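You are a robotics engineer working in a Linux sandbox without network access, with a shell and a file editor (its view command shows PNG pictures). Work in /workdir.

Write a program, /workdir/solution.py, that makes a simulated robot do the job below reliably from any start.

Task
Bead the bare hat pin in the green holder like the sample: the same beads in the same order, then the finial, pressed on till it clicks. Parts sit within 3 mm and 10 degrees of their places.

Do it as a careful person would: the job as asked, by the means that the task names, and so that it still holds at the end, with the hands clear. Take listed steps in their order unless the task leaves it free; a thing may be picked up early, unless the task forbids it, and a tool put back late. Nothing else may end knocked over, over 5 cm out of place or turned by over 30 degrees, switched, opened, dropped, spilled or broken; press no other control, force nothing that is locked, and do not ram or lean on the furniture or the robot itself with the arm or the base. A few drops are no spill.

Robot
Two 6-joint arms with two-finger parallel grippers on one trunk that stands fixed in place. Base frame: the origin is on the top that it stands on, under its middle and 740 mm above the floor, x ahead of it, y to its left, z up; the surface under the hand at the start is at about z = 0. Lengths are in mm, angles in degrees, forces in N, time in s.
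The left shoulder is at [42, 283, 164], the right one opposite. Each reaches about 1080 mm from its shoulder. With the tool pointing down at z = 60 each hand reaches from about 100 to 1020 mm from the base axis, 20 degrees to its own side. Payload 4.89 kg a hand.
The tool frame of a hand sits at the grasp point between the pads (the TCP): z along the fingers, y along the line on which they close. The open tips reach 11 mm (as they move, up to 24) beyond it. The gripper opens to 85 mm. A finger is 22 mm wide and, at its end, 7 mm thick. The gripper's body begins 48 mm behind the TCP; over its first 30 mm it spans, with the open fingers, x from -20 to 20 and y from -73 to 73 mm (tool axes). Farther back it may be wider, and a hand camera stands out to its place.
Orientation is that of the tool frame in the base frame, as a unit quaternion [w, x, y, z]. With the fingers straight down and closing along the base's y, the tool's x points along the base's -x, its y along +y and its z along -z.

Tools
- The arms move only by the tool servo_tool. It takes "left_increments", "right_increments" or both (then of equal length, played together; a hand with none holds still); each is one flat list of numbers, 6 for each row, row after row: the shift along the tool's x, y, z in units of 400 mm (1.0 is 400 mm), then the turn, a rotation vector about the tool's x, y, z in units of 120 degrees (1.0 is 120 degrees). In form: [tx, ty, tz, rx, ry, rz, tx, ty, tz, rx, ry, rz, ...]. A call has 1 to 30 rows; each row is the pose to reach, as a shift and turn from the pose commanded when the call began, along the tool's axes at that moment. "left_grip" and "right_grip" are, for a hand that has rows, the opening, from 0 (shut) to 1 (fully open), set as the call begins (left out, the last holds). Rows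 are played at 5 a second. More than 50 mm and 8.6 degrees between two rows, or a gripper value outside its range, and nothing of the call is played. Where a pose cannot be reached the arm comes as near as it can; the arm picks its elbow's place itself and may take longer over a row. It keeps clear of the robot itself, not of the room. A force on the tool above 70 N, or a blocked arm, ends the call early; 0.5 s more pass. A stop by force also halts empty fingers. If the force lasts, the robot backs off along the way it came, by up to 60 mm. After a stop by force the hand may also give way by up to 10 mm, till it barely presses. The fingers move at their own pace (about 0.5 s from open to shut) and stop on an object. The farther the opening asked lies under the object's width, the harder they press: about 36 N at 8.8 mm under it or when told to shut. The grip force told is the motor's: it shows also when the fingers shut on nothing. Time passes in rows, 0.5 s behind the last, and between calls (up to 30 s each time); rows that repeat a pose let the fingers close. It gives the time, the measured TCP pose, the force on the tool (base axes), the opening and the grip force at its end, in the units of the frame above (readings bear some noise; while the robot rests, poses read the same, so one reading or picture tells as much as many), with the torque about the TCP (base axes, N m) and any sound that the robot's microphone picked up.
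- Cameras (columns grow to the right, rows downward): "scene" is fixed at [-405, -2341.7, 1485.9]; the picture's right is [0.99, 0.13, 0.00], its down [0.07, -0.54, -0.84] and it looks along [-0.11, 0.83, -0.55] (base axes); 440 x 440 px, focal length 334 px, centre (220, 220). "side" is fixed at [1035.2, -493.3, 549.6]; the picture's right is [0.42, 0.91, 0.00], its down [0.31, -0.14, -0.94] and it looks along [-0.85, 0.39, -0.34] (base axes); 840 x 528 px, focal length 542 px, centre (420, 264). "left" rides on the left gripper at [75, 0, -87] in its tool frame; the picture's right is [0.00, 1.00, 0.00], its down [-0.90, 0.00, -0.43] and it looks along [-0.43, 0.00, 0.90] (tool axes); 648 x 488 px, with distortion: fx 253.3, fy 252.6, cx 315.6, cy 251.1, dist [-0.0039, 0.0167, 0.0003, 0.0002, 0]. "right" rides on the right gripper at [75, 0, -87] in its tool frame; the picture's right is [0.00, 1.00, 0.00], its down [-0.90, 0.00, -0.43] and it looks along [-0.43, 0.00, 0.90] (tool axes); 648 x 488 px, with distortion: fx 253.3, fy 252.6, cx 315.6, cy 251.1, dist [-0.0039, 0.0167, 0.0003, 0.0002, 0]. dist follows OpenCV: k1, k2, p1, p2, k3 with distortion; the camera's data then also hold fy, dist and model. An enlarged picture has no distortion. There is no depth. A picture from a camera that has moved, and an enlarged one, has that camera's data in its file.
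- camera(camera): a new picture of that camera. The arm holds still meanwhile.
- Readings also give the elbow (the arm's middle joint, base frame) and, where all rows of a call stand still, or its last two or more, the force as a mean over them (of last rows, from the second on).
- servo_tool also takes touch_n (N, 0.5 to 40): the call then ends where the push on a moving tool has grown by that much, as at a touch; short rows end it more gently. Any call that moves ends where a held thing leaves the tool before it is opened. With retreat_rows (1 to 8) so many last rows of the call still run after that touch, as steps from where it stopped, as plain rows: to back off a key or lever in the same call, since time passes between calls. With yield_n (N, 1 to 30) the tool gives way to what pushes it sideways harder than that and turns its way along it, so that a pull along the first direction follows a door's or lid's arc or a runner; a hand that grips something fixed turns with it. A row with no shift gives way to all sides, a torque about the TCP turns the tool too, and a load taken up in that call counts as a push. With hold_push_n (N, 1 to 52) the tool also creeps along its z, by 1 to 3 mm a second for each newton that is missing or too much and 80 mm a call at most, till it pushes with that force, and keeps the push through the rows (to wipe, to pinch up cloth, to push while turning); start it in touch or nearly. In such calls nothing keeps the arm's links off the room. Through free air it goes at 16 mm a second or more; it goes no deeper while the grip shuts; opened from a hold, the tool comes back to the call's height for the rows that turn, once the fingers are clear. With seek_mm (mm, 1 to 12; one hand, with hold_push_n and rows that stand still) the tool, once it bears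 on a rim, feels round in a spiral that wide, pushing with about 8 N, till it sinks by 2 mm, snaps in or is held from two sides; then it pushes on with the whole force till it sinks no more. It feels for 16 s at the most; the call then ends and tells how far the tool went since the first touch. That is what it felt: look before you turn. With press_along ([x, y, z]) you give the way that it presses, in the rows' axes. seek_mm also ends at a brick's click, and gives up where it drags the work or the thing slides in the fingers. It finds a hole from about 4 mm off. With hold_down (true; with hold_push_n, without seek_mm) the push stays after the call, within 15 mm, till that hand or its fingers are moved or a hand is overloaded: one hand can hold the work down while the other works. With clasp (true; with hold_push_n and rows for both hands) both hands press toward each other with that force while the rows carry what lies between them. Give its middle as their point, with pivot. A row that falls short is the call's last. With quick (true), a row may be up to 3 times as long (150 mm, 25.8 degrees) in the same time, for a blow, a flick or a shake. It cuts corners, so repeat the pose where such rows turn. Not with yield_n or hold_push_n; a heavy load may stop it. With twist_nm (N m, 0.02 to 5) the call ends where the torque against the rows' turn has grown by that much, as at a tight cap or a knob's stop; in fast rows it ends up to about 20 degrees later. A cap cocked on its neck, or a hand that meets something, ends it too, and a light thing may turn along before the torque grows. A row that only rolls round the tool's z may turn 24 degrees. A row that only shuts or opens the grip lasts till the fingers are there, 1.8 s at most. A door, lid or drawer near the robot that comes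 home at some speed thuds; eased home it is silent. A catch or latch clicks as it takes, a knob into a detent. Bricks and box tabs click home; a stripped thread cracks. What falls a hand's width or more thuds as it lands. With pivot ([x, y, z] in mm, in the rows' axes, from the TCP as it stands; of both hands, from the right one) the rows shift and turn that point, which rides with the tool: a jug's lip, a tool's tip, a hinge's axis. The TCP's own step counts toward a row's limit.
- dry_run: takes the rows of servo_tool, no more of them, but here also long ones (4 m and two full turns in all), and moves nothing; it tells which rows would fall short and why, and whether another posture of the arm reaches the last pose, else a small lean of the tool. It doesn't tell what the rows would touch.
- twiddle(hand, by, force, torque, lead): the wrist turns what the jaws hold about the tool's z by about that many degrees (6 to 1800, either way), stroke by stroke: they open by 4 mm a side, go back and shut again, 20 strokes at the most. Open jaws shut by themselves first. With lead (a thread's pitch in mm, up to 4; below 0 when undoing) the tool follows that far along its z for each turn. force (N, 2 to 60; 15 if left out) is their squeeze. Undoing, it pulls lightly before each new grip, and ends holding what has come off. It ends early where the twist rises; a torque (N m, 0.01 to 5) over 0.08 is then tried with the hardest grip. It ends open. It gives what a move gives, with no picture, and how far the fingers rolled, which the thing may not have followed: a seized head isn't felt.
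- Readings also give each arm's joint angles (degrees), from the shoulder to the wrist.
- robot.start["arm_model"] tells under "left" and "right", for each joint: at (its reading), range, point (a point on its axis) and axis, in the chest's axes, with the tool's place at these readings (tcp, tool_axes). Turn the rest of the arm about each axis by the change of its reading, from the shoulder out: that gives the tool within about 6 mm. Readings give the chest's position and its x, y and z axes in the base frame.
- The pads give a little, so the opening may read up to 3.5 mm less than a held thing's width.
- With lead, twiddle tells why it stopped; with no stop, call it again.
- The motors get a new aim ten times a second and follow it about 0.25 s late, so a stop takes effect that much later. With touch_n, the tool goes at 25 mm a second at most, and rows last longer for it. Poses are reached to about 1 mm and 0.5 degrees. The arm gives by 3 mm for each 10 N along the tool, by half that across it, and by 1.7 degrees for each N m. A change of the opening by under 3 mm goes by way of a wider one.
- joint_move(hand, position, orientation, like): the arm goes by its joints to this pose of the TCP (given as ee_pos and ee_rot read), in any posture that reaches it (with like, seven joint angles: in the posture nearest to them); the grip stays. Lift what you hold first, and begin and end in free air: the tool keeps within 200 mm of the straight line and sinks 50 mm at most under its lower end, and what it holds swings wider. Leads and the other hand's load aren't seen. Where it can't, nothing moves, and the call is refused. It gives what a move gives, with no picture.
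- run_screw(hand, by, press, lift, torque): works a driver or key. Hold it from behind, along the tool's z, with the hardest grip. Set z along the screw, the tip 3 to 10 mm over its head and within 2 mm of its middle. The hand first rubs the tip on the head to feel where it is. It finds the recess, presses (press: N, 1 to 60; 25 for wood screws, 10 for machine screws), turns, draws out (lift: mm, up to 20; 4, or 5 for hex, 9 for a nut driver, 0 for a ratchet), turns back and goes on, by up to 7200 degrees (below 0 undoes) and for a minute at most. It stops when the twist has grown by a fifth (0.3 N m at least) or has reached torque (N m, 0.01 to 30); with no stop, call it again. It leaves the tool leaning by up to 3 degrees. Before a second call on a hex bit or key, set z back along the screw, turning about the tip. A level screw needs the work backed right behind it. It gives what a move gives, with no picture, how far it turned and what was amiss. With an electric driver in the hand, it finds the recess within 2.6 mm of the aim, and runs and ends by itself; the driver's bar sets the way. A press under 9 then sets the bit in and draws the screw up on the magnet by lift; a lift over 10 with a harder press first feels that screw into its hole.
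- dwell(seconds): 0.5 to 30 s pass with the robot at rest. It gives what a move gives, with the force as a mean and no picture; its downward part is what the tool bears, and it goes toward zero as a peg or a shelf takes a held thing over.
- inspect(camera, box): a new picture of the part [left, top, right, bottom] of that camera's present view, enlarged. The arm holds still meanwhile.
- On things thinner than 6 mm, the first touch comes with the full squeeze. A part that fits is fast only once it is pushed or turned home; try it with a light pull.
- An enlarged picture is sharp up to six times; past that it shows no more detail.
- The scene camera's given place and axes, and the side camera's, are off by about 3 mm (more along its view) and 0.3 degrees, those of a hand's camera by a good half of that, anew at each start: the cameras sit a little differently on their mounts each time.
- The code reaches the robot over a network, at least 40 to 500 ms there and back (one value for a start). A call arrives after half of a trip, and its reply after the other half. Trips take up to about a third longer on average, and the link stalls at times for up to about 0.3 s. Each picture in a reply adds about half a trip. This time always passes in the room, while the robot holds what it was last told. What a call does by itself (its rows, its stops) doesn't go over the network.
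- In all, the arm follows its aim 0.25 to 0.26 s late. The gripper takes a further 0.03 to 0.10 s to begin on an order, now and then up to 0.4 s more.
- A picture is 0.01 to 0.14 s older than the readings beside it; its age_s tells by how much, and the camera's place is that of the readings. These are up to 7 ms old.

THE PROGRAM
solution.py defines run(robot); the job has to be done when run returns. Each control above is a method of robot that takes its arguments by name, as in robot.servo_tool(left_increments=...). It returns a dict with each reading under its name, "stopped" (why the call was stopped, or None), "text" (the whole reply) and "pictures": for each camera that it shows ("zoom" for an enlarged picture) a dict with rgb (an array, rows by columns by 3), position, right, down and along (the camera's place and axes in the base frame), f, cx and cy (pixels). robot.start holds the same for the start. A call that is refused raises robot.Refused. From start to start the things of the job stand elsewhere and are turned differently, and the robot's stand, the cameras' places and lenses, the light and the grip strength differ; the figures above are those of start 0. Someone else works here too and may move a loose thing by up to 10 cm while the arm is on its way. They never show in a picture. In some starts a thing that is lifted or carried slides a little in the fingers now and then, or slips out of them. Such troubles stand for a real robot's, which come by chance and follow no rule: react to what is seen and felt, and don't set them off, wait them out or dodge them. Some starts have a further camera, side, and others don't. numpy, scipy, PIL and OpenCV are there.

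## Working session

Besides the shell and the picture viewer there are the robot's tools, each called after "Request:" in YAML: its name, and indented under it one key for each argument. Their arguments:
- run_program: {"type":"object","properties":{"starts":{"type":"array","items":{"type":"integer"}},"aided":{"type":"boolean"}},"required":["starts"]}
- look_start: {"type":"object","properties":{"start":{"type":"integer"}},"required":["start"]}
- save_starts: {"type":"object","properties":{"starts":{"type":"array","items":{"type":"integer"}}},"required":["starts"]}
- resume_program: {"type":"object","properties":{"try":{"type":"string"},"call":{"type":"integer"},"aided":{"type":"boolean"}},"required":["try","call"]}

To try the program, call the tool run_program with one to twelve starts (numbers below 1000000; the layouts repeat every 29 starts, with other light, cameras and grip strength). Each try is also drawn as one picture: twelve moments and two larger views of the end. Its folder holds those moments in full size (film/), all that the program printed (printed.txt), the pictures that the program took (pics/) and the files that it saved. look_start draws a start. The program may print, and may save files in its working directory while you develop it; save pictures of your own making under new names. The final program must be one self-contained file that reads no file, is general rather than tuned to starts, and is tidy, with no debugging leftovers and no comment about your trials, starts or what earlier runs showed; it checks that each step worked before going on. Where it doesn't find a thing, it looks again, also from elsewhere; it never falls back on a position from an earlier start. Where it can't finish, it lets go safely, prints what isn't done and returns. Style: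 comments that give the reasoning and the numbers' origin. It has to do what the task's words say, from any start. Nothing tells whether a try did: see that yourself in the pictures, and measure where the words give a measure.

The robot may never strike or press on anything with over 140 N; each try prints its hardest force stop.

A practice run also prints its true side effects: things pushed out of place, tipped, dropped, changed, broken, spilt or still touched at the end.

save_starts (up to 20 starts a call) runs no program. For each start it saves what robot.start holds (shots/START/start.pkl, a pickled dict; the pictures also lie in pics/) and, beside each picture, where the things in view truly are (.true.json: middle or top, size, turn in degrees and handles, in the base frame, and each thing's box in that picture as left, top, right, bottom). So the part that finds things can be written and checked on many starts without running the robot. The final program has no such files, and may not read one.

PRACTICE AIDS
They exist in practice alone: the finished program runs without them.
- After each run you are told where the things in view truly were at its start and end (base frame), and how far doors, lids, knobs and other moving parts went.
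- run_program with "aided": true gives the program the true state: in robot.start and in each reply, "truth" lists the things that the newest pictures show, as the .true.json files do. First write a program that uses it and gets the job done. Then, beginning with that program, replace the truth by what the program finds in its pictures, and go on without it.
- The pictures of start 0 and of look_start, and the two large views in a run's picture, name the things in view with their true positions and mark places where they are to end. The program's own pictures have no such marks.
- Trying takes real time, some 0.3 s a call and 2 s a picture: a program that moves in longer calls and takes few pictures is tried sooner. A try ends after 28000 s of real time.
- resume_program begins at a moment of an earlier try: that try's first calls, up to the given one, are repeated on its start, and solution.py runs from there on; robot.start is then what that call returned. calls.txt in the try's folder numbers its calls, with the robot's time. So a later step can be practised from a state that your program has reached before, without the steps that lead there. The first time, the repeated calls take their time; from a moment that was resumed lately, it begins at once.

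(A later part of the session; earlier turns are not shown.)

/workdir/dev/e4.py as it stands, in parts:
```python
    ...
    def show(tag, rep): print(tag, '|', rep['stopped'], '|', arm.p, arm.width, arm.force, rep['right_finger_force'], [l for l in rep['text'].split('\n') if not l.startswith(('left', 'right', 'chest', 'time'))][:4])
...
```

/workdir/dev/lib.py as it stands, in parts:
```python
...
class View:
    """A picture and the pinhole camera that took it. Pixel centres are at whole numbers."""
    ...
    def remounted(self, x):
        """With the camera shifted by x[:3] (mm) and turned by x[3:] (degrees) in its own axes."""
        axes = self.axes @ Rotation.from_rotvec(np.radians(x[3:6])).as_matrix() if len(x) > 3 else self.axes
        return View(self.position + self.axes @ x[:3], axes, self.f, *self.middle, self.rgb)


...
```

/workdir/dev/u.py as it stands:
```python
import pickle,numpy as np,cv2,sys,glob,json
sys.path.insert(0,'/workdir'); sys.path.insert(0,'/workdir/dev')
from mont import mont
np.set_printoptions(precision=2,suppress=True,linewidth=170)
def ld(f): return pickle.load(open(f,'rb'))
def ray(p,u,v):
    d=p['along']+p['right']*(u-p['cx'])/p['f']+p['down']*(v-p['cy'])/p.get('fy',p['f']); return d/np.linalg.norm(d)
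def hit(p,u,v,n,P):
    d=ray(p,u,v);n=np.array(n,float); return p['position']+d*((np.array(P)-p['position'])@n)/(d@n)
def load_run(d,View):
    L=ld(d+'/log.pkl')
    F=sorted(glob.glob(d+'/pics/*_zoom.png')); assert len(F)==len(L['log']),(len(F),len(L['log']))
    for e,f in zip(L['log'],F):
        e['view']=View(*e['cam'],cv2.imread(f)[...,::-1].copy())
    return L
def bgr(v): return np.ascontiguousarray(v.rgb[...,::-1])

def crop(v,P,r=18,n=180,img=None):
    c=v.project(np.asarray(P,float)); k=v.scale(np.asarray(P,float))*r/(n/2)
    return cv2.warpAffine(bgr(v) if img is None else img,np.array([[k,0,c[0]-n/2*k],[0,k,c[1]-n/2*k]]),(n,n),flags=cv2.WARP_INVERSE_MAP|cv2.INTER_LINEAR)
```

```bash
cd /workdir && for s in 1 4; do echo == $s; grep -v 'play \|on pin' runs/014_start$s/log.txt | cut -c1-200; done; grep -h 'play' runs/014_start0/log.txt | tail -22 | cut -c1-220
```

```text
== 1
[8 7s]    slab (90, 60, 8) [252.42 -59.14   4.  ] 90 0.35
[8 12s]    slab (110, 60, 40) [372.43 -34.08  20.  ] 72 0.43
[8 12s]    slab (110, 60, 40) [ 251.66 -504.66   20.  ] 0 0.2
[8 17s]    slab (170, 120, 10) [242.84 140.71   5.  ] 90 0.69
[8 17s]    slab (170, 120, 10) [ 243.2  -259.38    5.  ] 90 0.66
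[9 17s]    tip 100 [-2.58 -0.46  0.03] 0.77
[10 17s]    tip 50 [-0.46  1.08  0.31] 0.81
[11 17s]    tip 20 [-0.77  0.27 -0.35] 0.84
[12 17s]    tip 0 [-0.56 -0.55 -0.26] 0.87
[13 17s]    tip -30 [-0.09 -2.01 -0.76] 0.89
[14 18s]    tip -70 [ 0.14 -3.21  0.72] 0.92
[15 18s]    tip -110 [-1.13 -1.99  1.12] 0.94
[16 18s]    tip -150 [-2.29 -1.67  1.5 ] 0.75
[16 18s] calibrated right [-0.32 -1.21 -2.8  -0.09 -0.14  0.04 -1.64 -1.17 -0.07] [0.16 0.09 0.07 0.13 0.12 0.12 0.16 0.42]
[16 23s]    spot gold wheel bead [(0.7, [133.0, 16.0, 7.0]), (0.67, [211.0, -260.0, 21.0]), (0.63, [366.0, -167.0, 7.0])]
[16 23s]    spot teal barrel bead [(0.93, [271.0, -104.0, 23.0])]
[16 25s]    spot white round bead [(1.0, [167.0, -49.0, 10.0]), (0.16, [230.0, -24.0, 14.0]), (0.15, [190.0, -183.0, 14.0])]
[16 25s]    spot pink cube bead [(0.52, [152.0, -90.0, 12.0])]
[16 25s]    spot purple faceted bead [(0.71, [370.0, 191.0, 8.0])]
[16 25s]    spot red round bead [(0.81, [270.0, -289.0, 21.0])]
[16 26s]    spot orange barrel bead [(0.77, [211.0, -260.0, 21.0])]
[16 26s]    spot blue cube bead [(0.81, [211.0, 140.0, 17.0])]
[16 32s]    spot finial [(0.44, [96.0, -124.0, 16.0]), (0.23, [270.0, -24.0, 17.0]), (0.16, [145.0, -387.0, 13.0])]
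[17 33s] sample ['gold wheel bead', 'teal barrel bead', 'white round bead', 'pink cube bead', 'purple faceted bead', 'gold wheel bead']
[18 33s] sample ['gold wheel bead', 'teal barrel bead', 'white round bead', 'pink cube bead', 'purple faceted bead', 'gold wheel bead']
[19 34s]    measure gold wheel bead 1 [132.5   15.97   5.72] 2 [0.8  0.92 0.83]
[20 35s]    measure gold wheel bead 2 [132.76  15.47   4.85] 1 [0.75 0.91 0.87]
[20 36s] grasp right gold wheel bead 0.91 z [ 0.  0. -1.] y [0.49 0.87 0.  ] at [ 0.    0.   20.48] 27.38666487320323
[21 36s]    confirm [ 0.43 -0.07  0.  ] [0.76 0.9 ] 0.8888889
[21 36s]    gripped 18.0 [-0.59  0.5  -0.23] [ 0.5  0.4 -0.2]
[22 37s]    in hand [ 0.84 -0.29  0.5 ] ray -0.07 tilt 1.7 edges 0.71 tip [0.02 0.21 0.  ] 0.82 lowest 120.0
[22 37s]    entry True [-1.14  0.05 -6.08] [-0.2  0.5  0.6] False
[22 37s]    lowered [ 0.26  0.55 -0.58] [-0.5  1.  -0.3]
[24 39s]    measure teal barrel bead 1 [ 269.08 -102.34   19.8 ] 1 [0.78 0.89 0.93]
[25 40s]    measure teal barrel bead 2 [ 272.36 -102.57   17.9 ] 0 [0.91 0.92 0.94]
[25 41s] grasp right teal barrel bead 0.16 z [ 0.  0. -1.] y [0.71 0.71 0.  ] at [ 3.  -0.  16.5] 26.9
[26 41s]    confirm [ 0.07 -0.28  0.  ] [0.92 0.93] 1.0
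[26 41s]    gripped 16.0 [-0.05  0.87 -0.4 ] [-0.3  0.  -0.2]
[27 42s]    in hand [0.32 0.01 0.17] ray -0.05 tilt 0.5 edges 0.87 tip [-0.06  0.03  0.  ] 0.96 lowest 125.0
[27 42s]    entry True [-0.31 -0.65 -6.4 ] [0.1 0.1 0.1] False
[27 42s]    lowered [-1.01  0.35 -0.9 ] [ 0.4 -0.7  0.5]
[29 43s]    measure white round bead 1 [166.63 -47.93  10.29] 1 [0.8  0.86 0.96]
[30 44s]    measure white round bead 2 [167.47 -48.39   8.82] 0 [0.79 0.89 0.96]
[30 45s] grasp right white round bead 0.12 z [ 0.  0. -1.] y [-0.5   0.87  0.  ] at [ 0.    0.   16.38] 30.1
[31 45s]    confirm [ 0.17 -0.08  0.  ] [0.8 0.9] 1.0
[31 45s]    gripped 19.9 [-0.34  1.27  0.4 ] [-1.  -0.1 -0.6]
[32 46s]    in hand [ 0.66 -0.16 -0.23] ray -0.58 tilt 1.3 edges 0.9 tip [-3.21 -2.42  0.  ] 0.45 lowest 129.5
[32 46s]       text time: 231.6 | left_ee_pos: [-201.2, 656.9, 669.7] | left_ee_rot: [-0.003, 0.985, -0.175, 0.0] | left_force: [0.8, -0.1, 0.2] | left_wrist_torque: [0.01, 0.02, -0.01] | left_grip_wi
[32 46s]    entry False [0.04 0.2  0.12] [-0.2 -0.2  0. ] False
[33 47s]    in hand [ 0.04  0.01 -0.08] ray -0.09 tilt 0.4 edges 0.9 tip [ 0.07 -0.22  0.  ] 0.96 lowest 129.5
[33 47s]    entry True [ 0.18 -0.2  -5.91] [ 0.1  0.3 -0.9] False
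[33 47s]    lowered [ 0.78 -0.4   0.79] [-0.2 -0.2  0. ]
[35 49s]    measure pink cube bead 1 [151.15 -91.88  10.74] 2 [0.74 0.77 0.94]
[36 53s]    measure pink cube bead 2 [152.54 -91.51   7.95] 1 [0.84 0.87 0.9 ]
[36 54s] grasp right pink cube bead 0.14 z [ 0.  0. -1.] y [-0.45  0.89  0.  ] at [ 0.    0.   17.52] 25.980613254815978
[37 54s]    confirm [0.26 0.11 0.  ] [0.84 0.92] 0.962963
[37 54s]    gripped 15.9 [-0.1   0.49 -0.17] [-0.3 -0.2 -0.6]
[38 55s]    in hand [-0.3  -0.02  1.04] ray 1.02 tilt 1.3 edges 0.78 tip [-1.47 -2.48  0.  ] 0.48 lowest 146.5
[38 55s]       text time: 292.2 | left_ee_pos: [-201.2, 656.9, 669.7] | left_ee_rot: [-0.003, 0.985, -0.175, 0.0] | left_force: [0.2, 0.2, -0.7] | left_wrist_torque: [0.03, 0.0, 0.03] | left_grip_widt
[38 55s]    entry False [ 0.87  0.71 -1.42] [ 0.1 -0.7 -0.9] False
[39 56s]    in hand [-0.08 -0.01  0.11] ray 0.14 tilt 0.2 edges 0.8 tip [0. 0. 0.] 0.4 lowest 146.5
[39 56s]    entry True [ 0.9   0.29 -6.13] [ 0.3 -0.1  0.4] False
[39 56s]    lowered [ 0.3  -0.21  0.87] [ 0.6 -0.7 -0.1]
[41 58s]    measure purple faceted bead 1 [369.56 190.74   7.6 ] 0 [0.82 0.89 0.96]
[42 60s]    measure purple faceted bead 2 [369.74 190.92   7.02] 0 [0.8  0.89 0.97]
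[42 61s] grasp right purple faceted bead 0.46 z [ 0.  0. -1.] y [0.92 0.39 0.  ] at [-5.5   0.   18.42] 29.052558883257653
[43 61s]    confirm [ 0.04 -0.45  0.  ] [0.83 0.9 ] 0.9444444
[43 61s]    gripped 19.3 [-0.13  0.77  1.66] [-0.3  0.8  0.4]
[44 62s]    in hand [ 0.21 -0.28  0.1 ] ray -0.05 tilt 0.6 edges 0.81 tip [-0.01 -0.64  0.  ] 0.91 lowest 161.5
[44 62s]    entry True [ 0.68 -0.65 -5.91] [ 0.1 -0.1  0. ] False
[44 62s]    lowered [-0.52 -0.55 -0.61] [0.6 0.3 1.1]
[46 63s]    measure gold wheel bead 1 [ 210.57 -260.85   24.8 ] 5 [0.38 0.94 0.93]
[49 66s]    spot gold wheel bead [(0.54, [211.0, -261.0, 21.0]), (0.18, [292.0, -90.0, 9.0]), (0.15, [104.0, -125.0, 9.0])]
[50 67s]    measure gold wheel bead 1 [ 211.9  -259.38   20.48] 72 [0.42 0.23 0.65]
[51 69s]    measure gold wheel bead 2 [ 210.81 -261.41   15.55] 29 [0.38 0.19 0.65]
[52 71s]    measure gold wheel bead 3 [ 212.24 -260.51   21.12] 88 [0.36 0.29 0.62]
[53 72s]    measure gold wheel bead 1 [284.83 -83.99   6.81] 59 [0.2  0.   0.04]
[54 73s]    measure gold wheel bead 1 [  96.15 -123.97    7.4 ] 60 [0.45 0.2  0.  ]
[55 74s]    measure gold wheel bead 1 [ 196.12 -170.22    9.38] 46 [0.34 0.   0.15]
[56 75s]    measure gold wheel bead 1 [ 363.74 -166.19    6.31] 2 [0.78 0.92 0.87]
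[57 77s]    measure gold wheel bead 2 [ 365.97 -166.98    4.85] 2 [0.74 0.9  0.7 ]
[57 77s] grasp right gold wheel bead 0.86 z [ 0.  0. -1.] y [0.87 0.5  0.  ] at [ 0.    0.   20.48] 27.38666487320323
[58 77s]    confirm [ 0.32 -0.14  0.  ] [0.8  0.87] 0.8148148
[58 77s]    gripped 17.9 [-0.09  0.52  0.17] [ 0.5 -0.1 -0.2]
[59 78s]    in hand [ 1.   -0.05 -0.64] ray -1.1 tilt 0.3 edges 0.76 tip [ 0.   -0.01  0.  ] 0.82 lowest 173.5
[59 78s]    entry True [ 0.07  0.06 -6.84] [ 0.2  0.3 -0.4] False
[59 78s]    lowered [ 0.47  0.26 -0.14] [-0.3  0.4  0.3]
[61 79s]    measure finial 1 [  95.99 -123.08   14.11] 0 [0.91 0.   1.  ]
[62 81s]    measure finial 2 [  95.73 -123.99   12.92] 0 [0.85 0.   1.  ]
[62 81s] grasp right finial 0.14 z [ 0.  0. -1.] y [0.7  0.72 0.  ] at [ 0.    0.   12.49] 27.0
[63 81s]    confirm [ 0.  -0.5  0. ] [0.78 0.  ] 1.0
[63 81s]    gripped 16.5 [-0.64 -0.41 -0.11] [ 0.3  0.5 -0.2]
[64 82s]    in hand [ 3.13 -0.1  -3.31] ray -4.53 tilt 1.6 edges 0.87 tip [ 0.45 -0.53  0.  ] 0.98 lowest 191.5
[64 82s]       text time: 485.9 | left_ee_pos: [-200.9, 656.9, 669.8] | left_ee_rot: [-0.003, 0.985, -0.175, 0.0] | left_force: [0.3, -0.5, -0.1] | left_wrist_torque: [0.01, 0.02, 0.03] | left_grip_wi
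[64 82s]    entry False [-0.38  0.07  3.2 ] [0.3 0.  0.1] False
[65 83s]    in hand [-0.06  0.    0.04] ray 0.07 tilt 0.3 edges 0.87 tip [ 0.45 -0.48  0.  ] 0.98 lowest 191.5
[65 83s]       text time: 492.7 | left_ee_pos: [-201.0, 656.9, 669.8] | left_ee_rot: [-0.003, 0.985, -0.175, 0.0] | left_force: [0.1, 0.1, 0.0] | left_wrist_torque: [-0.01, -0.02, -0.03] | left_grip_w
[65 83s]    entry False [0.98 0.29 3.16] [ 0.9 -0.2  0.6] False
[66 84s]    in hand [-0.06  0.01  0.08] ray 0.1 tilt 0.2 edges 0.86 tip [ 0.33 -0.53  0.  ] 0.97 lowest 191.5
[66 84s]       text time: 499.5 | left_ee_pos: [-200.9, 656.9, 669.8] | left_ee_rot: [-0.003, 0.985, -0.175, 0.0] | left_force: [1.7, 0.3, 0.1] | left_wrist_torque: [0.01, 0.02, 0.0] | left_grip_width
[66 84s]    entry False [-0.09 -0.06  2.87] [-0.5 -0.4  1.6] False
[67 85s]    in hand [-0.03 -0.01  0.04] ray 0.05 tilt 0.3 edges 0.87 tip [ 0.38 -0.49  0.  ] 0.97 lowest 191.5
[67 85s]    entry True [ 0.38 -0.13 -4.57] [-0.7 -0.2  2. ] True
[67 85s]       text time: 510.3 | left_ee_pos: [-200.9, 656.9, 669.8] | left_ee_rot: [-0.003, 0.985, -0.175, 0.0] | left_force: [-0.3, 0.0, -1.0] | left_mean force: [-0.11, -0.48, -0.44] | left_wrist_
[67 85s]    press 10.0 [ 0.78  1.27 -0.47] True
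[67 85s]    lowered [ 0.78  1.27 -0.47] [-1.7 -0.4  0.4]
[67 85s] END ['gold wheel bead', 'teal barrel bead', 'white round bead', 'pink cube bead', 'purple faceted bead', 'gold wheel bead', 'finial']
== 4
[8 7s]    slab (90, 60, 8) [349.25 -60.14   4.  ] 89 0.41
[8 12s]    slab (110, 60, 40) [ 467.67 -158.76   20.  ] 112 0.36
[8 16s]    slab (170, 120, 10) [314.03 128.62   5.  ] 95 0.74
[8 16s]    slab (170, 120, 10) [ 338.47 -260.99    5.  ] 90 0.71
[9 16s]    tip 100 [ 1.27 -1.1  -0.63] 0.83
[10 16s]    tip 50 [ 0.78 -1.93 -0.57] 0.75
[11 16s]    tip 20 [ 0.07 -1.62 -0.28] 0.79
[12 16s]    tip 0 [-0.46 -1.56 -0.22] 0.91
[13 17s]    tip -30 [-0.29 -1.   -0.5 ] 0.81
[14 17s]    tip -70 [-0.26 -0.18  0.2 ] 0.93
[15 17s]    tip -110 [-0.12  0.04  0.  ] 0.92
[16 17s]    tip -150 [ 0.64  0.12 -0.36] 0.81
[16 17s] calibrated right [ 0.95  0.61  0.3   0.02 -0.06 -0.01  0.39 -0.83 -0.22] [0.04 0.19 0.01 0.22 0.12 0.1  0.07 0.15]
[16 22s]    spot gold wheel bead [(0.61, [309.0, -261.0, 20.0]), (0.6, [418.0, -55.0, 7.0]), (0.57, [458.0, -58.0, 7.0])]
[16 22s]    spot teal barrel bead [(0.75, [344.0, -19.0, 20.0])]
[16 24s]    spot white round bead [(0.99, [439.0, 62.0, 10.0]), (0.37, [278.0, 93.0, 18.0]), (0.14, [391.0, -183.0, 8.0])]
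[16 24s]    spot pink cube bead [(0.76, [253.0, -176.0, 9.0])]
[16 24s]    spot purple faceted bead [(0.81, [271.0, -67.0, 9.0])]
[16 25s]    spot red round bead [(0.48, [370.0, -288.0, 19.0])]
[16 25s]    spot orange barrel bead [(0.66, [309.0, -261.0, 19.0]), (0.23, [417.0, -56.0, 8.0]), (0.23, [457.0, -58.0, 8.0])]
[16 25s]    spot blue cube bead [(0.66, [286.0, 128.0, 18.0])]
[16 32s]    spot finial [(0.45, [375.0, -274.0, 14.0]), (0.39, [279.0, 91.0, 20.0]), (0.3, [284.0, 104.0, 13.0])]
[17 33s] sample ['gold wheel bead', 'teal barrel bead', 'white round bead', 'pink cube bead', 'purple faceted bead', 'gold wheel bead']
[18 33s] sample ['gold wheel bead', 'teal barrel bead', 'white round bead', 'pink cube bead', 'purple faceted bead', 'gold wheel bead']
[19 34s]    measure gold wheel bead 1 [ 307.98 -260.88   18.77] 32 [0.41 0.41 0.87]
[20 35s]    measure gold wheel bead 2 [ 309.5 -259.8   17.3] 33 [0.39 0.39 0.88]
[21 37s]    measure gold wheel bead 3 [ 309.45 -261.11   22.16] 2 [0.3  0.49 0.9 ]
[24 39s]    spot gold wheel bead [(0.59, [310.0, -261.0, 20.0]), (0.13, [61.0, -334.0, 7.0]), (0.1, [124.0, -360.0, 7.0])]
[25 40s]    measure gold wheel bead 1 [ 310.09 -260.38   19.41] 26 [0.39 0.54 0.87]
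[26 42s]    measure gold wheel bead 2 [ 308.38 -260.34   17.31] 72 [0.38 0.13 0.89]
[27 43s]    measure gold wheel bead 1 [  51.6  -331.4     6.66] 47 [0.31 0.   0.  ]
[28 43s]    tip 100 [ 2.22  0.25 -0.05] 0.85
[29 43s]    tip 50 [ 0.17 -2.37 -0.96] 0.84
[30 44s]    tip 20 [-0.16 -1.35 -0.35] 0.89
[31 44s]    tip 0 [-1.05 -1.51 -0.52] 0.94
[32 44s]    tip -30 [-1.51  0.73 -0.47] 0.82
[33 44s]    tip -70 [-3.15  1.97  0.38] 0.88
[34 44s]    tip -110 [-1.96  2.44 -0.7 ] 0.89
[35 44s]    tip -150 [-0.05  3.39 -0.84] 0.82
[35 44s] calibrated left [ 2.35  1.12  2.75  0.12 -0.05 -0.11 -0.11  0.82 -0.41] [0.06 0.21 0.09 0.19 0.2  0.13 0.12 0.19]
[43 48s]    spot gold wheel bead [(0.69, [308.0, -258.0, 23.0]), (0.51, [457.0, -57.0, 8.0]), (0.48, [418.0, -55.0, 8.0])]
[44 49s]    measure gold wheel bead 1 [ 311.41 -260.05   22.14] 59 [0.41 0.21 0.89]
[45 51s]    measure gold wheel bead 2 [ 310.32 -259.61   18.52] 44 [0.38 0.16 0.9 ]
[46 52s]    measure gold wheel bead 1 [456.51 -57.78   3.3 ] 0 [0.81 0.84 0.98]
[47 53s]    measure gold wheel bead 2 [457.16 -57.84   4.81] 1 [0.78 0.89 0.96]
[48 54s]    measure gold wheel bead 1 [415.52 -54.3    7.76] 2 [0.74 0.89 0.93]
[49 56s]    measure gold wheel bead 2 [417.07 -55.34   4.66] 2 [0.75 0.91 0.94]
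[49 58s] grasp left gold wheel bead 0.87 z [ 0.  0. -1.] y [-0.7   0.71  0.  ] at [ 3.    0.   20.48] 27.38666487320323
[50 59s]    confirm [ 0.25 -0.15  0.  ] [0.84 0.83] 0.9444444
[50 59s]    gripped 17.3 [-0.75  0.39  0.31] [-0.4 -0.7  0.4]
[51 60s]    in hand [-0.16  0.19  1.41] ray 1.26 tilt 1.6 edges 0.76 tip [0.17 0.15 0.  ] 0.79 lowest 120.0
[51 60s]    entry True [ 0.42 -0.77 -5.07] [-0.1 -0.4  0. ] False
[51 60s]    lowered [0.32 0.33 1.13] [ 0.   0.4 -0.3]
[53 62s]    measure teal barrel bead 1 [344.93 -19.72  18.8 ] 1 [0.87 0.86 0.98]
[54 63s]    measure teal barrel bead 2 [344.51 -19.34  17.81] 0 [0.89 0.9  0.97]
[54 65s] grasp left teal barrel bead 1.35 z [ 0.26 -0.43 -0.87] y [-0.86 -0.52  0.  ] at [ 0.   0.  20.5] 26.9
[55 65s]    confirm [0.09 0.36 0.  ] [0.86 0.88] 0.8518519
[55 65s]    gripped 16.1 [-0.49 -0.59  0.04] [ 0.3 -0.8  0.6]
[56 66s]    in hand [-0.3   0.1   0.95] ray 0.95 tilt 0.6 edges 0.91 tip [-0.04 -0.14  0.  ] 0.93 lowest 110.5
[56 66s]    entry True [-1.11  0.07 -5.44] [0.1 0.5 0.3] False
[56 66s]    lowered [-0.81  0.17 -0.14] [ 0.3  0.1 -0.2]
[58 68s]    measure white round bead 1 [439.26  62.08   8.64] 1 [0.8  0.88 1.  ]
[59 69s]    measure white round bead 2 [439.31  62.12   8.61] 1 [0.78 0.86 0.98]
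[59 70s] grasp left white round bead 0.14 z [ 0.  0. -1.] y [-0.71 -0.71  0.  ] at [ 0.    0.   17.38] 30.1
[60 70s]    confirm [-0.16  0.2   0.  ] [0.75 0.9 ] 0.9814815
[60 70s]    gripped 20.2 [-0.55 -0.33  0.31] [ 0.1 -0.1  0. ]
[61 71s]    in hand [-0.05 -0.04 -0.04] ray -0.01 tilt 0.3 edges 0.71 tip [-0.14  0.19  0.  ] 0.95 lowest 129.5
[61 71s]    entry True [ 0.06  0.26 -5.31] [ 0.4 -0.3  0.3] False
[61 71s]    lowered [ 0.06 -0.24  0.89] [-0.5  0.  -0.5]
[63 73s]    measure pink cube bead 1 [ 253.07 -176.      7.69] 1 [0.83 0.83 0.94]
[64 76s]    measure pink cube bead 2 [ 253.13 -175.97    7.84] 1 [0.8  0.87 0.97]
[64 77s] grasp left pink cube bead 0.29 z [ 0.  0. -1.] y [-0.68  0.73  0.  ] at [-3.    0.   17.52] 25.980613254815978
[65 77s]    confirm [-0.44  0.27  0.  ] [0.86 0.91] 0.962963
[65 77s]    gripped 16.1 [ 0.2  -0.65  0.64] [-1.4  0.   0.1]
[66 78s]    in hand [-0.73 -0.03  2.31] ray 2.3 tilt 0.9 edges 0.73 tip [ 0.36 -0.02  0.  ] 0.73 lowest 146.5
[66 78s]    entry True [ 0.76  0.92 -6.35] [ 0.1 -0.2 -0.3] False
[66 78s]    lowered [-0.14  0.62  0.05] [0.6 0.  0.3]
[68 79s]    measure purple faceted bead 1 [270.42 -66.73   7.43] 1 [0.81 0.84 0.96]
[69 81s]    measure purple faceted bead 2 [270.84 -66.26   6.43] 0 [0.81 0.89 0.97]
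[69 83s] grasp left purple faceted bead 0.52 z [ 0.  0. -1.] y [-0.91  0.42  0.  ] at [ 0.    0.   19.42] 29.052558883257653
[70 83s]    confirm [ 0.33 -0.14  0.  ] [0.81 0.92] 0.9444444
[70 83s]    gripped 19.1 [ 0.34 -0.5  -0.05] [-0.4 -0.5  0.9]
[71 84s]    in hand [-0.96  0.3   0.49] ray 0.95 tilt 0.5 edges 0.75 tip [0.04 0.3  0.  ] 0.88 lowest 161.5
[71 84s]    entry True [-1.09 -0.29 -6.23] [ 1.   1.  -0.8] False
[71 84s]    lowered [-0.59  1.01  0.47] [ 0.4 -0.3  0.3]
[73 85s]    measure gold wheel bead 1 [418.46 -54.14   7.03] 3 [0.73 0.95 0.43]
[74 86s]    measure gold wheel bead 2 [416.92 -55.42   4.33] 1 [0.81 0.93 0.65]
[74 87s] grasp left gold wheel bead 1.21 z [ 0.  0. -1.] y [0.51 0.86 0.  ] at [ 0.    0.   21.38] 27.38666487320323
[75 87s]    confirm [0.22 0.23 0.  ] [0.83 0.86] 0.962963
[75 87s]    gripped 17.4 [ 0.06 -0.01 -0.21] [-0.5 -0.5 -0.4]
[76 88s]    in hand [-0.81  0.08 -0.12] ray 0.37 tilt 2.4 edges 0.74 tip [-0.1  -0.35  0.  ] 0.93 lowest 173.5
[76 88s]    entry True [-0.   -0.13 -5.92] [ 0.   1.  -0.7] False
[76 88s]    lowered [-0.2  -0.03 -0.82] [-0.2  0.2  0.5]
[78 89s]    measure finial 1 [ 370.32 -280.35   20.81] 71 [0.61 0.   0.44]
[79 90s]    measure finial 2 [ 370.14 -282.29   16.29] 121 [0.41 0.   0.53]
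[80 92s]    measure finial 3 [ 371.67 -283.79   15.79] 121 [0.41 0.   0.37]
[81 94s]    measure finial 4 [ 369.39 -282.47   13.89] 118 [0.43 0.55 0.46]
[82 96s]    measure finial 5 [ 369.36 -282.46   13.92] 117 [0.42 0.51 0.54]
[83 97s]    measure finial 1 [277.91  92.81  21.23] 3 [0.65 0.   1.  ]
[84 98s]    measure finial 2 [277.86  92.43  22.27] 1 [0.75 0.   1.  ]
[85 100s]    measure blue cube bead 1 [285.15 127.34  18.17] 2 [0.85 0.73 1.  ]
[86 103s]    measure blue cube bead 2 [284.57 127.16  17.31] 1 [0.85 0.79 0.98]
[86 104s] grasp left finial 0.79 z [ 0.  0. -1.] y [-0.5   0.87  0.  ] at [-3.    0.   13.49] 27.0
[87 104s]    confirm [0.19 0.28 0.  ] [0.77 0.  ] 1.0
[87 104s]    gripped 16.6 [ 1.25 -0.52 -0.16] [ 0.4  0.2 -0.3]
[88 105s]    in hand [ 0.32  0.4  -2.21] ray -1.95 tilt 1.3 edges 0.77 tip [-0.37 -0.15  0.  ] 0.98 lowest 191.5
[88 105s]    entry True [ 0.43 -0.98 -4.59] [ 0.8 -0.5  0.8] False
[88 105s]       text time: 586.0 | left_ee_pos: [347.2, -61.2, 204.1] | left_ee_rot: [0.002, 0.13, 0.991, 0.001] | left_force: [0.3, 1.4, 1.0] | left_wrist_torque: [0.03, -0.02, 0.0] | left_grip_width
[88 105s]    press 10.0 [-0.07 -0.98  2.11] True
[88 105s]    lowered [-0.07 -0.98  2.11] [0.3 1.4 1. ]
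[88 105s] END ['gold wheel bead', 'teal barrel bead', 'white round bead', 'pink cube bead', 'purple faceted bead', 'gold wheel bead', 'finial']
[104 108s]       play left 14 miss [0.22 0.28 1.03] [ 0.23  0.1  -0.12] force [-0.4 -0.6 -0.7]   
[105 109s]       play left 18 miss [-1.75  0.76  0.06] [ 0.12 -0.2  -0.16] force [-0.1  0.2 -0.1]   
[106 110s]       play left 13 miss [-1.62  0.07  1.1 ] [ 0.11 -0.2  -0.16] force [-0.3  0.2  0.5]   
[107 110s]       play left 12 miss [ 1.99  0.45 -0.8 ] [ 0.11 -0.2  -0.16] force [-0.4  0.3 -0.2]   
[108 110s]       play left 5 miss [ 1.39  0.35 -0.3 ] [ 0.11 -0.2  -0.16] force [ 0.5 -0.3  0. ]   
[109 116s]       play left 12 miss [ 0.63 -1.17  1.5 ] [-0.23  0.04  0.2 ] force [-0.4  0.7  0. ]   
[110 117s]       play left 10 miss [-0.89 -1.43 -0.45] [-0.06  0.04 -0.05] force [-0.3 -0.2 -0.7]   
[111 118s]       play left 4 miss [-0.79 -1.27 -0.5 ] [-0.05  0.04 -0.05] force [0.6 0.6 0.2]   
[111 118s]       play left 7 miss [-0.31 -0.42 -0.48] [-0.06  0.1   0.13] force [-0.2 -0.1  0.1]   
[112 118s]       play left 14 miss [0.45 0.34 0.32] [-0.05  0.09  0.12] force [ 0.6  0.2 -0.3]   
[112 118s]       play left 4 miss [0.42 0.31 0.39] [-0.05  0.08  0.11] force [ 0.5 -0.3 -0.8]   
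[112 118s]       play left 4 miss [ 0.29  0.39 -0.05] [-0.04  0.08  0.1 ] force [-0.9 -0.1 -0.7]   
[112 118s]       play left 5 miss [0.29 0.78 0.52] [-0.04  0.07  0.09] force [ 0.5 -0.4  1.3]   
[112 119s]       play left 17 miss [ 0.19 -0.74 -0.06] [ 0.18  0.19 -0.16] force [ 0.  -0.1 -0.5]   
[113 119s]       play left 4 miss [-0.79 -0.1   0.43] [ 0.16  0.17 -0.14] force [ 0.3  0.9 -0.1]   
[113 119s]       play left 9 miss [-0.59 -0.4   0.93] [ 0.15  0.16 -0.13] force [0.5 0.5 1.4]   
[113 119s]       play left 10 miss [0.21 0.1  7.23] [-0.03 -0.01 -0.12] force [-0.4  0.   0.3] stopped in row 7 (left hand): the force on the tool changed by as much as was asked; the commanded pose now lies on the row's
[113 119s]       play left 4 miss [-0.74 -0.23  0.1 ] [-0.03 -0.01 -0.12] force [-0.9 -0.4 -0.9]   
[113 119s]       play left 7 miss [-0.35  0.05 -0.37] [-0.01 -0.   -0.02] force [ 0.   0.1 -0.3]   
[113 119s]       play left 28 miss [-3.81  0.18  1.25] [-0.01 -0.21  0.26] force [-0.3  0.4  0.7]   
[113 119s]       play left 28 miss [2.07 1.72 0.39] [-0.04 -0.23 -0.15] force [-0.1 -0.3  0.6]   
[113 119s]       play left 3 miss [-0.03  0.42  0.39] [-0.13 -0.09  0.19] force [ 0.  -0.1 -0.6]   
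```

```bash
cd /workdir && cat >> dev/u.py <<'EOF'

def load_kept(d,lib):
    K=ld(d+'/kept.pkl'); F=sorted(glob.glob(d+'/pics/*_zoom.png')); assert len(F)==len(K),(len(F),len(K))
    for e,f in zip(K,F):
        e['file']=f
    return K
def view_of(e,lib,mount=None):
    return lib.View(*e['cam'],cv2.imread(e['file'])[...,::-1].copy()).remounted(e['mount'] if mount is None else mount)
EOF
cat mont.py; cat > dev/show.py <<'EOF'
# show.py run idx... : montage of kept pictures (1-based as in log)
from u import *
import lib
d='/workdir/runs/'+sys.argv[1]; K=load_kept(d,lib)
ims=[]
for i in sys.argv[2:]:
    im=cv2.resize(cv2.imread(K[int(i)-1]['file']),(432,325),interpolation=cv2.INTER_AREA); cv2.putText(im,i,(5,20),0,0.7,(0,255,255),2); ims.append(im)
while len(ims)%3: ims.append(ims[0]*0)
cv2.imwrite('/tmp/m.png',np.vstack([np.hstack(ims[k:k+3]) for k in range(0,len(ims),3)]))
EOF
cd dev && python3 show.py 014_start0 9 12 13 14 15 16 22 23 73 75 76 84
```

```text
import sys,cv2,numpy as np
def mont(files,out,cols=2,w=None):
    ims=[cv2.imread(f) if isinstance(f,str) else f for f in files]
    if w: ims=[cv2.resize(i,(w,int(i.shape[0]*w/i.shape[1])),interpolation=cv2.INTER_AREA if i.shape[1]>w else cv2.INTER_CUBIC) for i in ims]
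    H=max(i.shape[0] for i in ims);W=max(i.shape[1] for i in ims)
    rows=(len(ims)+cols-1)//cols
    M=np.zeros((rows*H,cols*W,3),np.uint8)
    for k,i in enumerate(ims):
        M[k//cols*H:k//cols*H+i.shape[0],k%cols*W:k%cols*W+i.shape[1]]=i
    cv2.imwrite(out,M)
if __name__=='__main__':
    mont(sys.argv[4:],sys.argv[1],int(sys.argv[2]),int(sys.argv[3]) or None)
```

View /tmp/m.png

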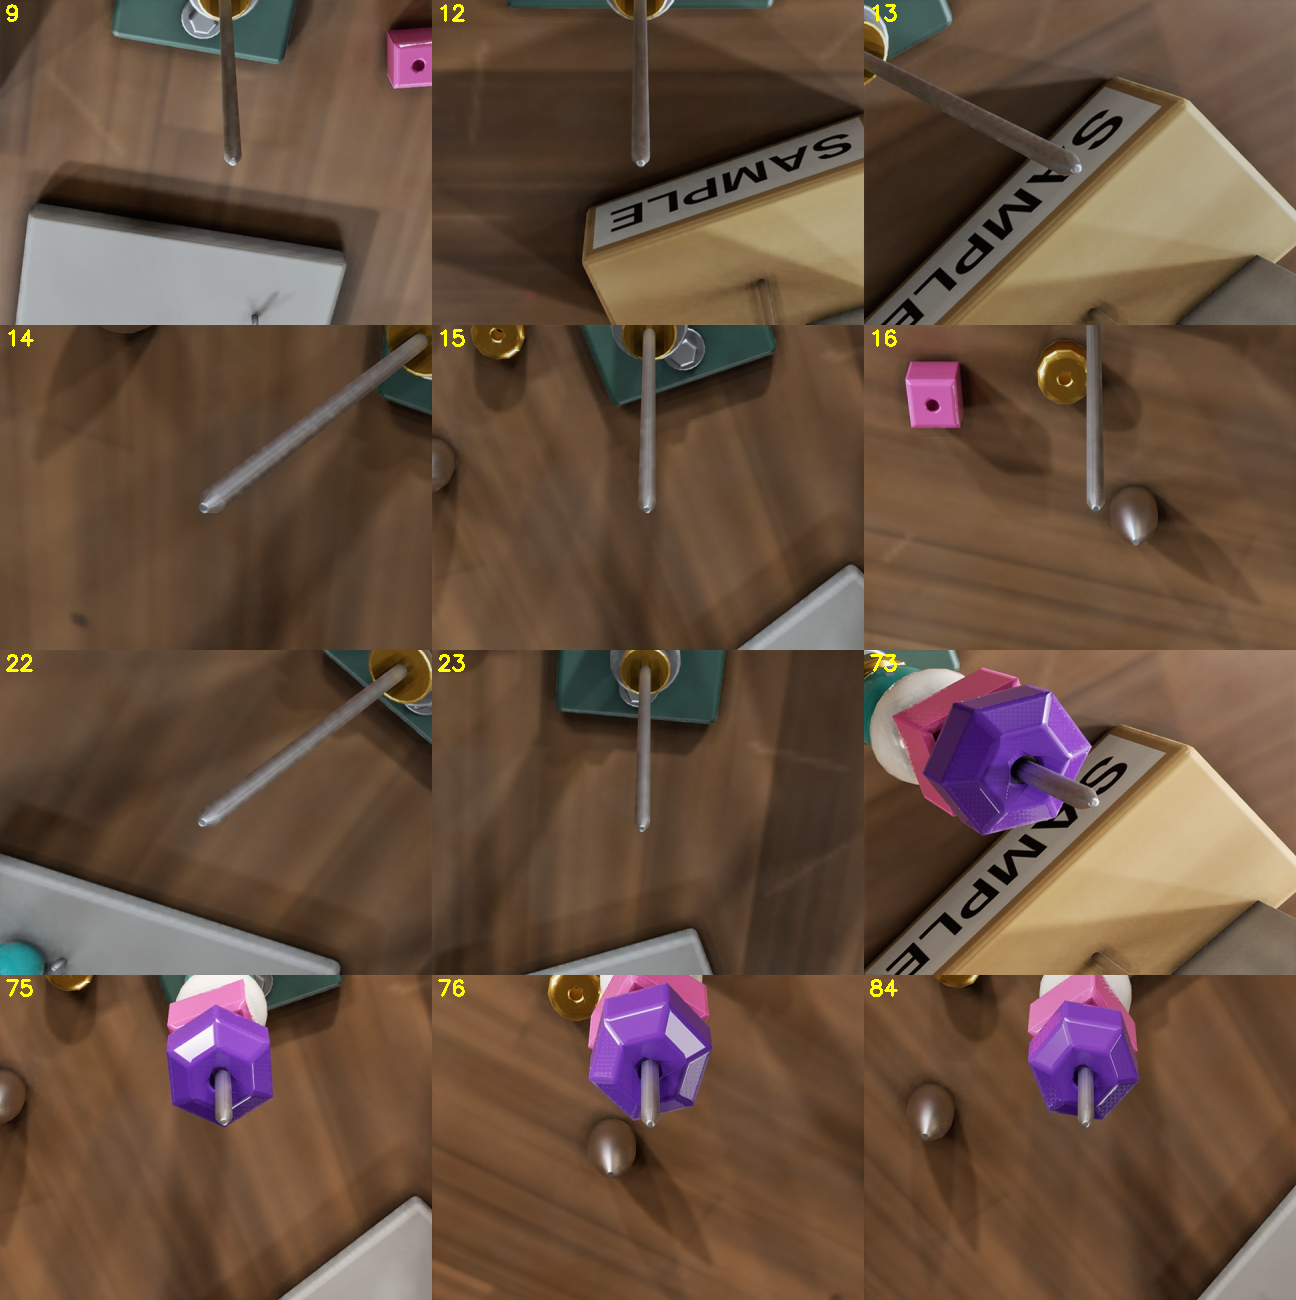

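```bash
cd /workdir && grep -h 'play' runs/014_start1/log.txt | sed -n '1,75p' | cut -c1-150 | sed 's/force.*//'
```

```text
[0 1s]       play left 28 miss [-0.6   0.26 -0.68] [-0.16 -0.05  0.37] 
[0 1s]       play left 11 miss [-1.73 -0.1   1.6 ] [ 0.34 -0.06 -0.15] 
[0 1s]       play right 7 miss [-1.9  0.4  0.4] [0. 0. 0.] 
[2 2s]       play right 12 miss [ 1.8  0.2 -0.2] [0. 0. 0.] 
[4 2s]       play right 13 miss [ 2.4  0.5 -0.6] [0. 0. 0.] 
[6 2s]       play right 12 miss [-2.  -0.8  1.5] [0. 0. 0.] 
[8 17s]       play right 17 miss [-0.52 -1.54 -1.56] [ 0.15  0.18 -0.1 ] 
[9 17s]       play right 12 miss [-1.03 -0.1   0.51] [-0.08 -0.11 -0.03] 
[10 17s]       play right 10 miss [ 0.4  -1.55  0.12] [-0.27  0.05  0.1 ] 
[11 17s]       play right 8 miss [0.54 0.84 0.14] [-0.23  0.11  0.11] 
[12 17s]       play right 8 miss [ 0.8  -1.24 -0.01] [ 0.06  0.22 -0.16] 
[13 17s]       play right 13 miss [ 0.76  0.15 -1.2 ] [-0.03 -0.15 -0.08] 
[14 18s]       play right 7 miss [ 2.46 -0.56 -0.26] [-0.23  0.12  0.05] 
[15 18s]       play right 28 miss [ 0.32  0.17 -0.19] [-0.09  0.05  0.04] 
[15 18s]       play right 15 miss [ 0.29 -0.97 -0.03] [-0.17  0.08 -0.03] 
[16 32s]       play right 28 miss [-0.68  0.5   0.06] [ 0.22 -0.01  0.16] 
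[16 32s]       play right 13 miss [ 1.15 -0.28  1.45] [ 0.28 -0.09 -0.  ] 
[17 33s]       play right 7 miss [ 1.37 -0.16  1.35] [ 0.28 -0.09 -0.  ] 
[18 33s]       play right 18 miss [0.03 0.63 0.49] [ 0.09 -0.26  0.01] 
[19 34s]       play right 13 miss [0.22 0.58 0.53] [ 0.12 -0.24  0.04] 
[20 36s]       play right 4 miss [0.14 0.48 0.47] [ 0.08 -0.22 -0.08] 
[20 36s]       play right 18 miss [-0.46  0.83 -0.03] [-0.11  0.03 -0.01] 
[21 36s]       play right 14 miss [-0.49  0.5  -0.23] [-0.1   0.02 -0.  ] 
[21 36s]       play right 4 miss [-0.54  0.46 -0.21] [-0.1   0.02 -0.  ] 
[21 36s]       play right 5 miss [ 0.82 -0.38 -0.19] [-0.09  0.02 -0.  ] 
[21 36s]       play right 6 miss [-0.26 -0.37  0.07] [-0.08  0.02 -0.  ] 
[21 37s]       play right 17 miss [-0.87  1.2   0.32] [-0.   -0.   -0.13] 
[22 37s]       play right 3 miss [-0.54  0.45  0.42] [ 0.01  0.   -0.12] 
[22 37s]       play right 9 miss [-1.14  0.05 -0.08] [ 0.01  0.01 -0.11] 
[22 37s]       play right 19 miss [ 0.26  0.55 -0.58] [ 0.01  0.01 -0.09] 
[22 37s]       play right 4 miss [ 0.24  0.5  -0.52] [ 0.01  0.01 -0.09] 
[22 37s]       play right 10 miss [ 0.42 -0.35 -1.08] [ 0.01  0.01 -0.08] 
[22 38s]       play right 17 miss [ 0.5  -1.99  0.1 ] [0.11 0.23 0.04] 
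[23 38s]       play right 16 miss [ 0.72 -0.12  0.48] [-0.05  0.12  0.  ] 
[24 39s]       play right 26 miss [ 1.02 -0.69  0.97] [ 0.16  0.01 -0.02] 
[25 41s]       play right 4 miss [ 0.91 -0.63  0.88] [ 0.15  0.02 -0.02] 
[25 41s]       play right 15 miss [ 0.62 -1.01  0.6 ] [-0.11  0.04 -0.13] 
[26 41s]       play right 14 miss [-0.05  0.87 -0.4 ] [-0.09  0.04 -0.12] 
[26 41s]       play right 4 miss [-0.04  0.79 -0.36] [-0.09  0.04 -0.11] 
[26 41s]       play right 4 miss [-0.33  0.62 -0.32] [-0.08  0.03 -0.1 ] 
[26 41s]       play right 6 miss [-0.18  0.09 -0.3 ] [-0.08  0.03 -0.09] 
[26 42s]       play right 17 miss [ 0.92  0.66 -0.53] [-0.24 -0.05  0.05] 
[27 42s]       play right 3 miss [ 0.19 -0.55 -0.7 ] [-0.22 -0.05  0.05] 
[27 42s]       play right 9 miss [-0.31 -0.65 -0.4 ] [-0.2  -0.05  0.05] 
[27 42s]       play right 19 miss [-1.01  0.35 -0.9 ] [-0.18 -0.04  0.04] 
[27 42s]       play right 4 miss [-0.91  0.31 -0.81] [-0.16 -0.04  0.04] 
[27 42s]       play right 10 miss [-1.12  0.09 -0.3 ] [-0.15 -0.04  0.03] 
[27 42s]       play right 13 miss [-1.41 -0.21  0.56] [ 0.2  -0.15  0.16] 
[28 43s]       play right 7 miss [ 0.28  0.92 -0.11] [ 0.13 -0.02  0.03] 
[29 43s]       play right 23 miss [ 0.32 -2.16 -0.37] [0.08 0.09 0.04] 
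[30 45s]       play right 4 miss [ 0.39 -1.95 -0.34] [0.08 0.09 0.04] 
[30 45s]       play right 24 miss [0.13 0.49 0.4 ] [ 0.11  0.03 -0.08] 
[31 45s]       play right 14 miss [-0.24  1.27  0.4 ] [ 0.1   0.03 -0.07] 
[31 45s]       play right 4 miss [-0.32  1.12  0.35] [ 0.08  0.02 -0.06] 
[31 45s]       play right 4 miss [0.51 0.39 0.41] [ 0.07  0.02 -0.05] 
[31 45s]       play right 5 miss [ 0.43  0.29 -0.  ] [ 0.07  0.02 -0.05] 
[31 46s]       play right 17 miss [-0.11  0.04  0.1 ] [0.12 0.26 0.11] 
[32 46s]       play right 3 miss [ 0.34  0.6  -0.28] [0.11 0.24 0.1 ] 
[32 46s]       play right 9 miss [0.04 0.2  6.12] [0.1  0.21 0.09] 
[32 46s]       play right 3 miss [-1.46 -0.1  -0.18] [0.1  0.21 0.09] 
[32 47s]       play right 11 miss [ 0.49 -0.13 -0.59] [ 0.06 -0.21  0.12] 
[33 47s]       play right 3 miss [ 0.48  0.5  -0.11] [ 0.03 -0.12  0.06] 
[33 47s]       play right 9 miss [ 0.18 -0.2   0.09] [ 0.02 -0.08  0.04] 
[33 47s]       play right 18 miss [ 0.78 -0.4   0.79] [ 0.02 -0.06  0.03] 
[33 47s]       play right 4 miss [ 0.61 -0.32  0.53] [ 0.02 -0.04  0.03] 
[33 47s]       play right 10 miss [0.49 0.04 1.29] [ 0.01 -0.03  0.02] 
[33 47s]       play right 7 miss [0.59 0.18 1.16] [-0.11 -0.04 -0.02] 
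[34 47s]       play right 8 miss [-0.64  0.25 -1.28] [-0.11 -0.04 -0.02] 
[35 49s]       play right 25 miss [-1.18 -0.19 -0.34] [-0.13 -0.01  0.03] 
[36 53s]       play right 4 miss [-1.02 -0.14 -0.31] [-0.11 -0.02  0.03] 
[36 54s]       play right 25 miss [-0.04 -0.49  0.63] [ 0.11  0.03 -0.06] 
[37 54s]       play right 14 miss [-0.1   0.49 -0.17] [ 0.1   0.02 -0.06] 
[37 54s]       play right 4 miss [-0.09  0.41 -0.16] [ 0.09  0.02 -0.05] 
[37 54s]       play right 4 miss [ 0.22  0.85 -0.24] [ 0.08  0.02 -0.04] 
[37 54s]       play right 6 miss [-0.64 -0.09  0.23] [ 0.07  0.02 -0.04] 
```

```bash
cd /workdir/dev && python3 show.py 014_start1 22 32 33 38 39 64 44 59 60
```

```text
(no output)
```

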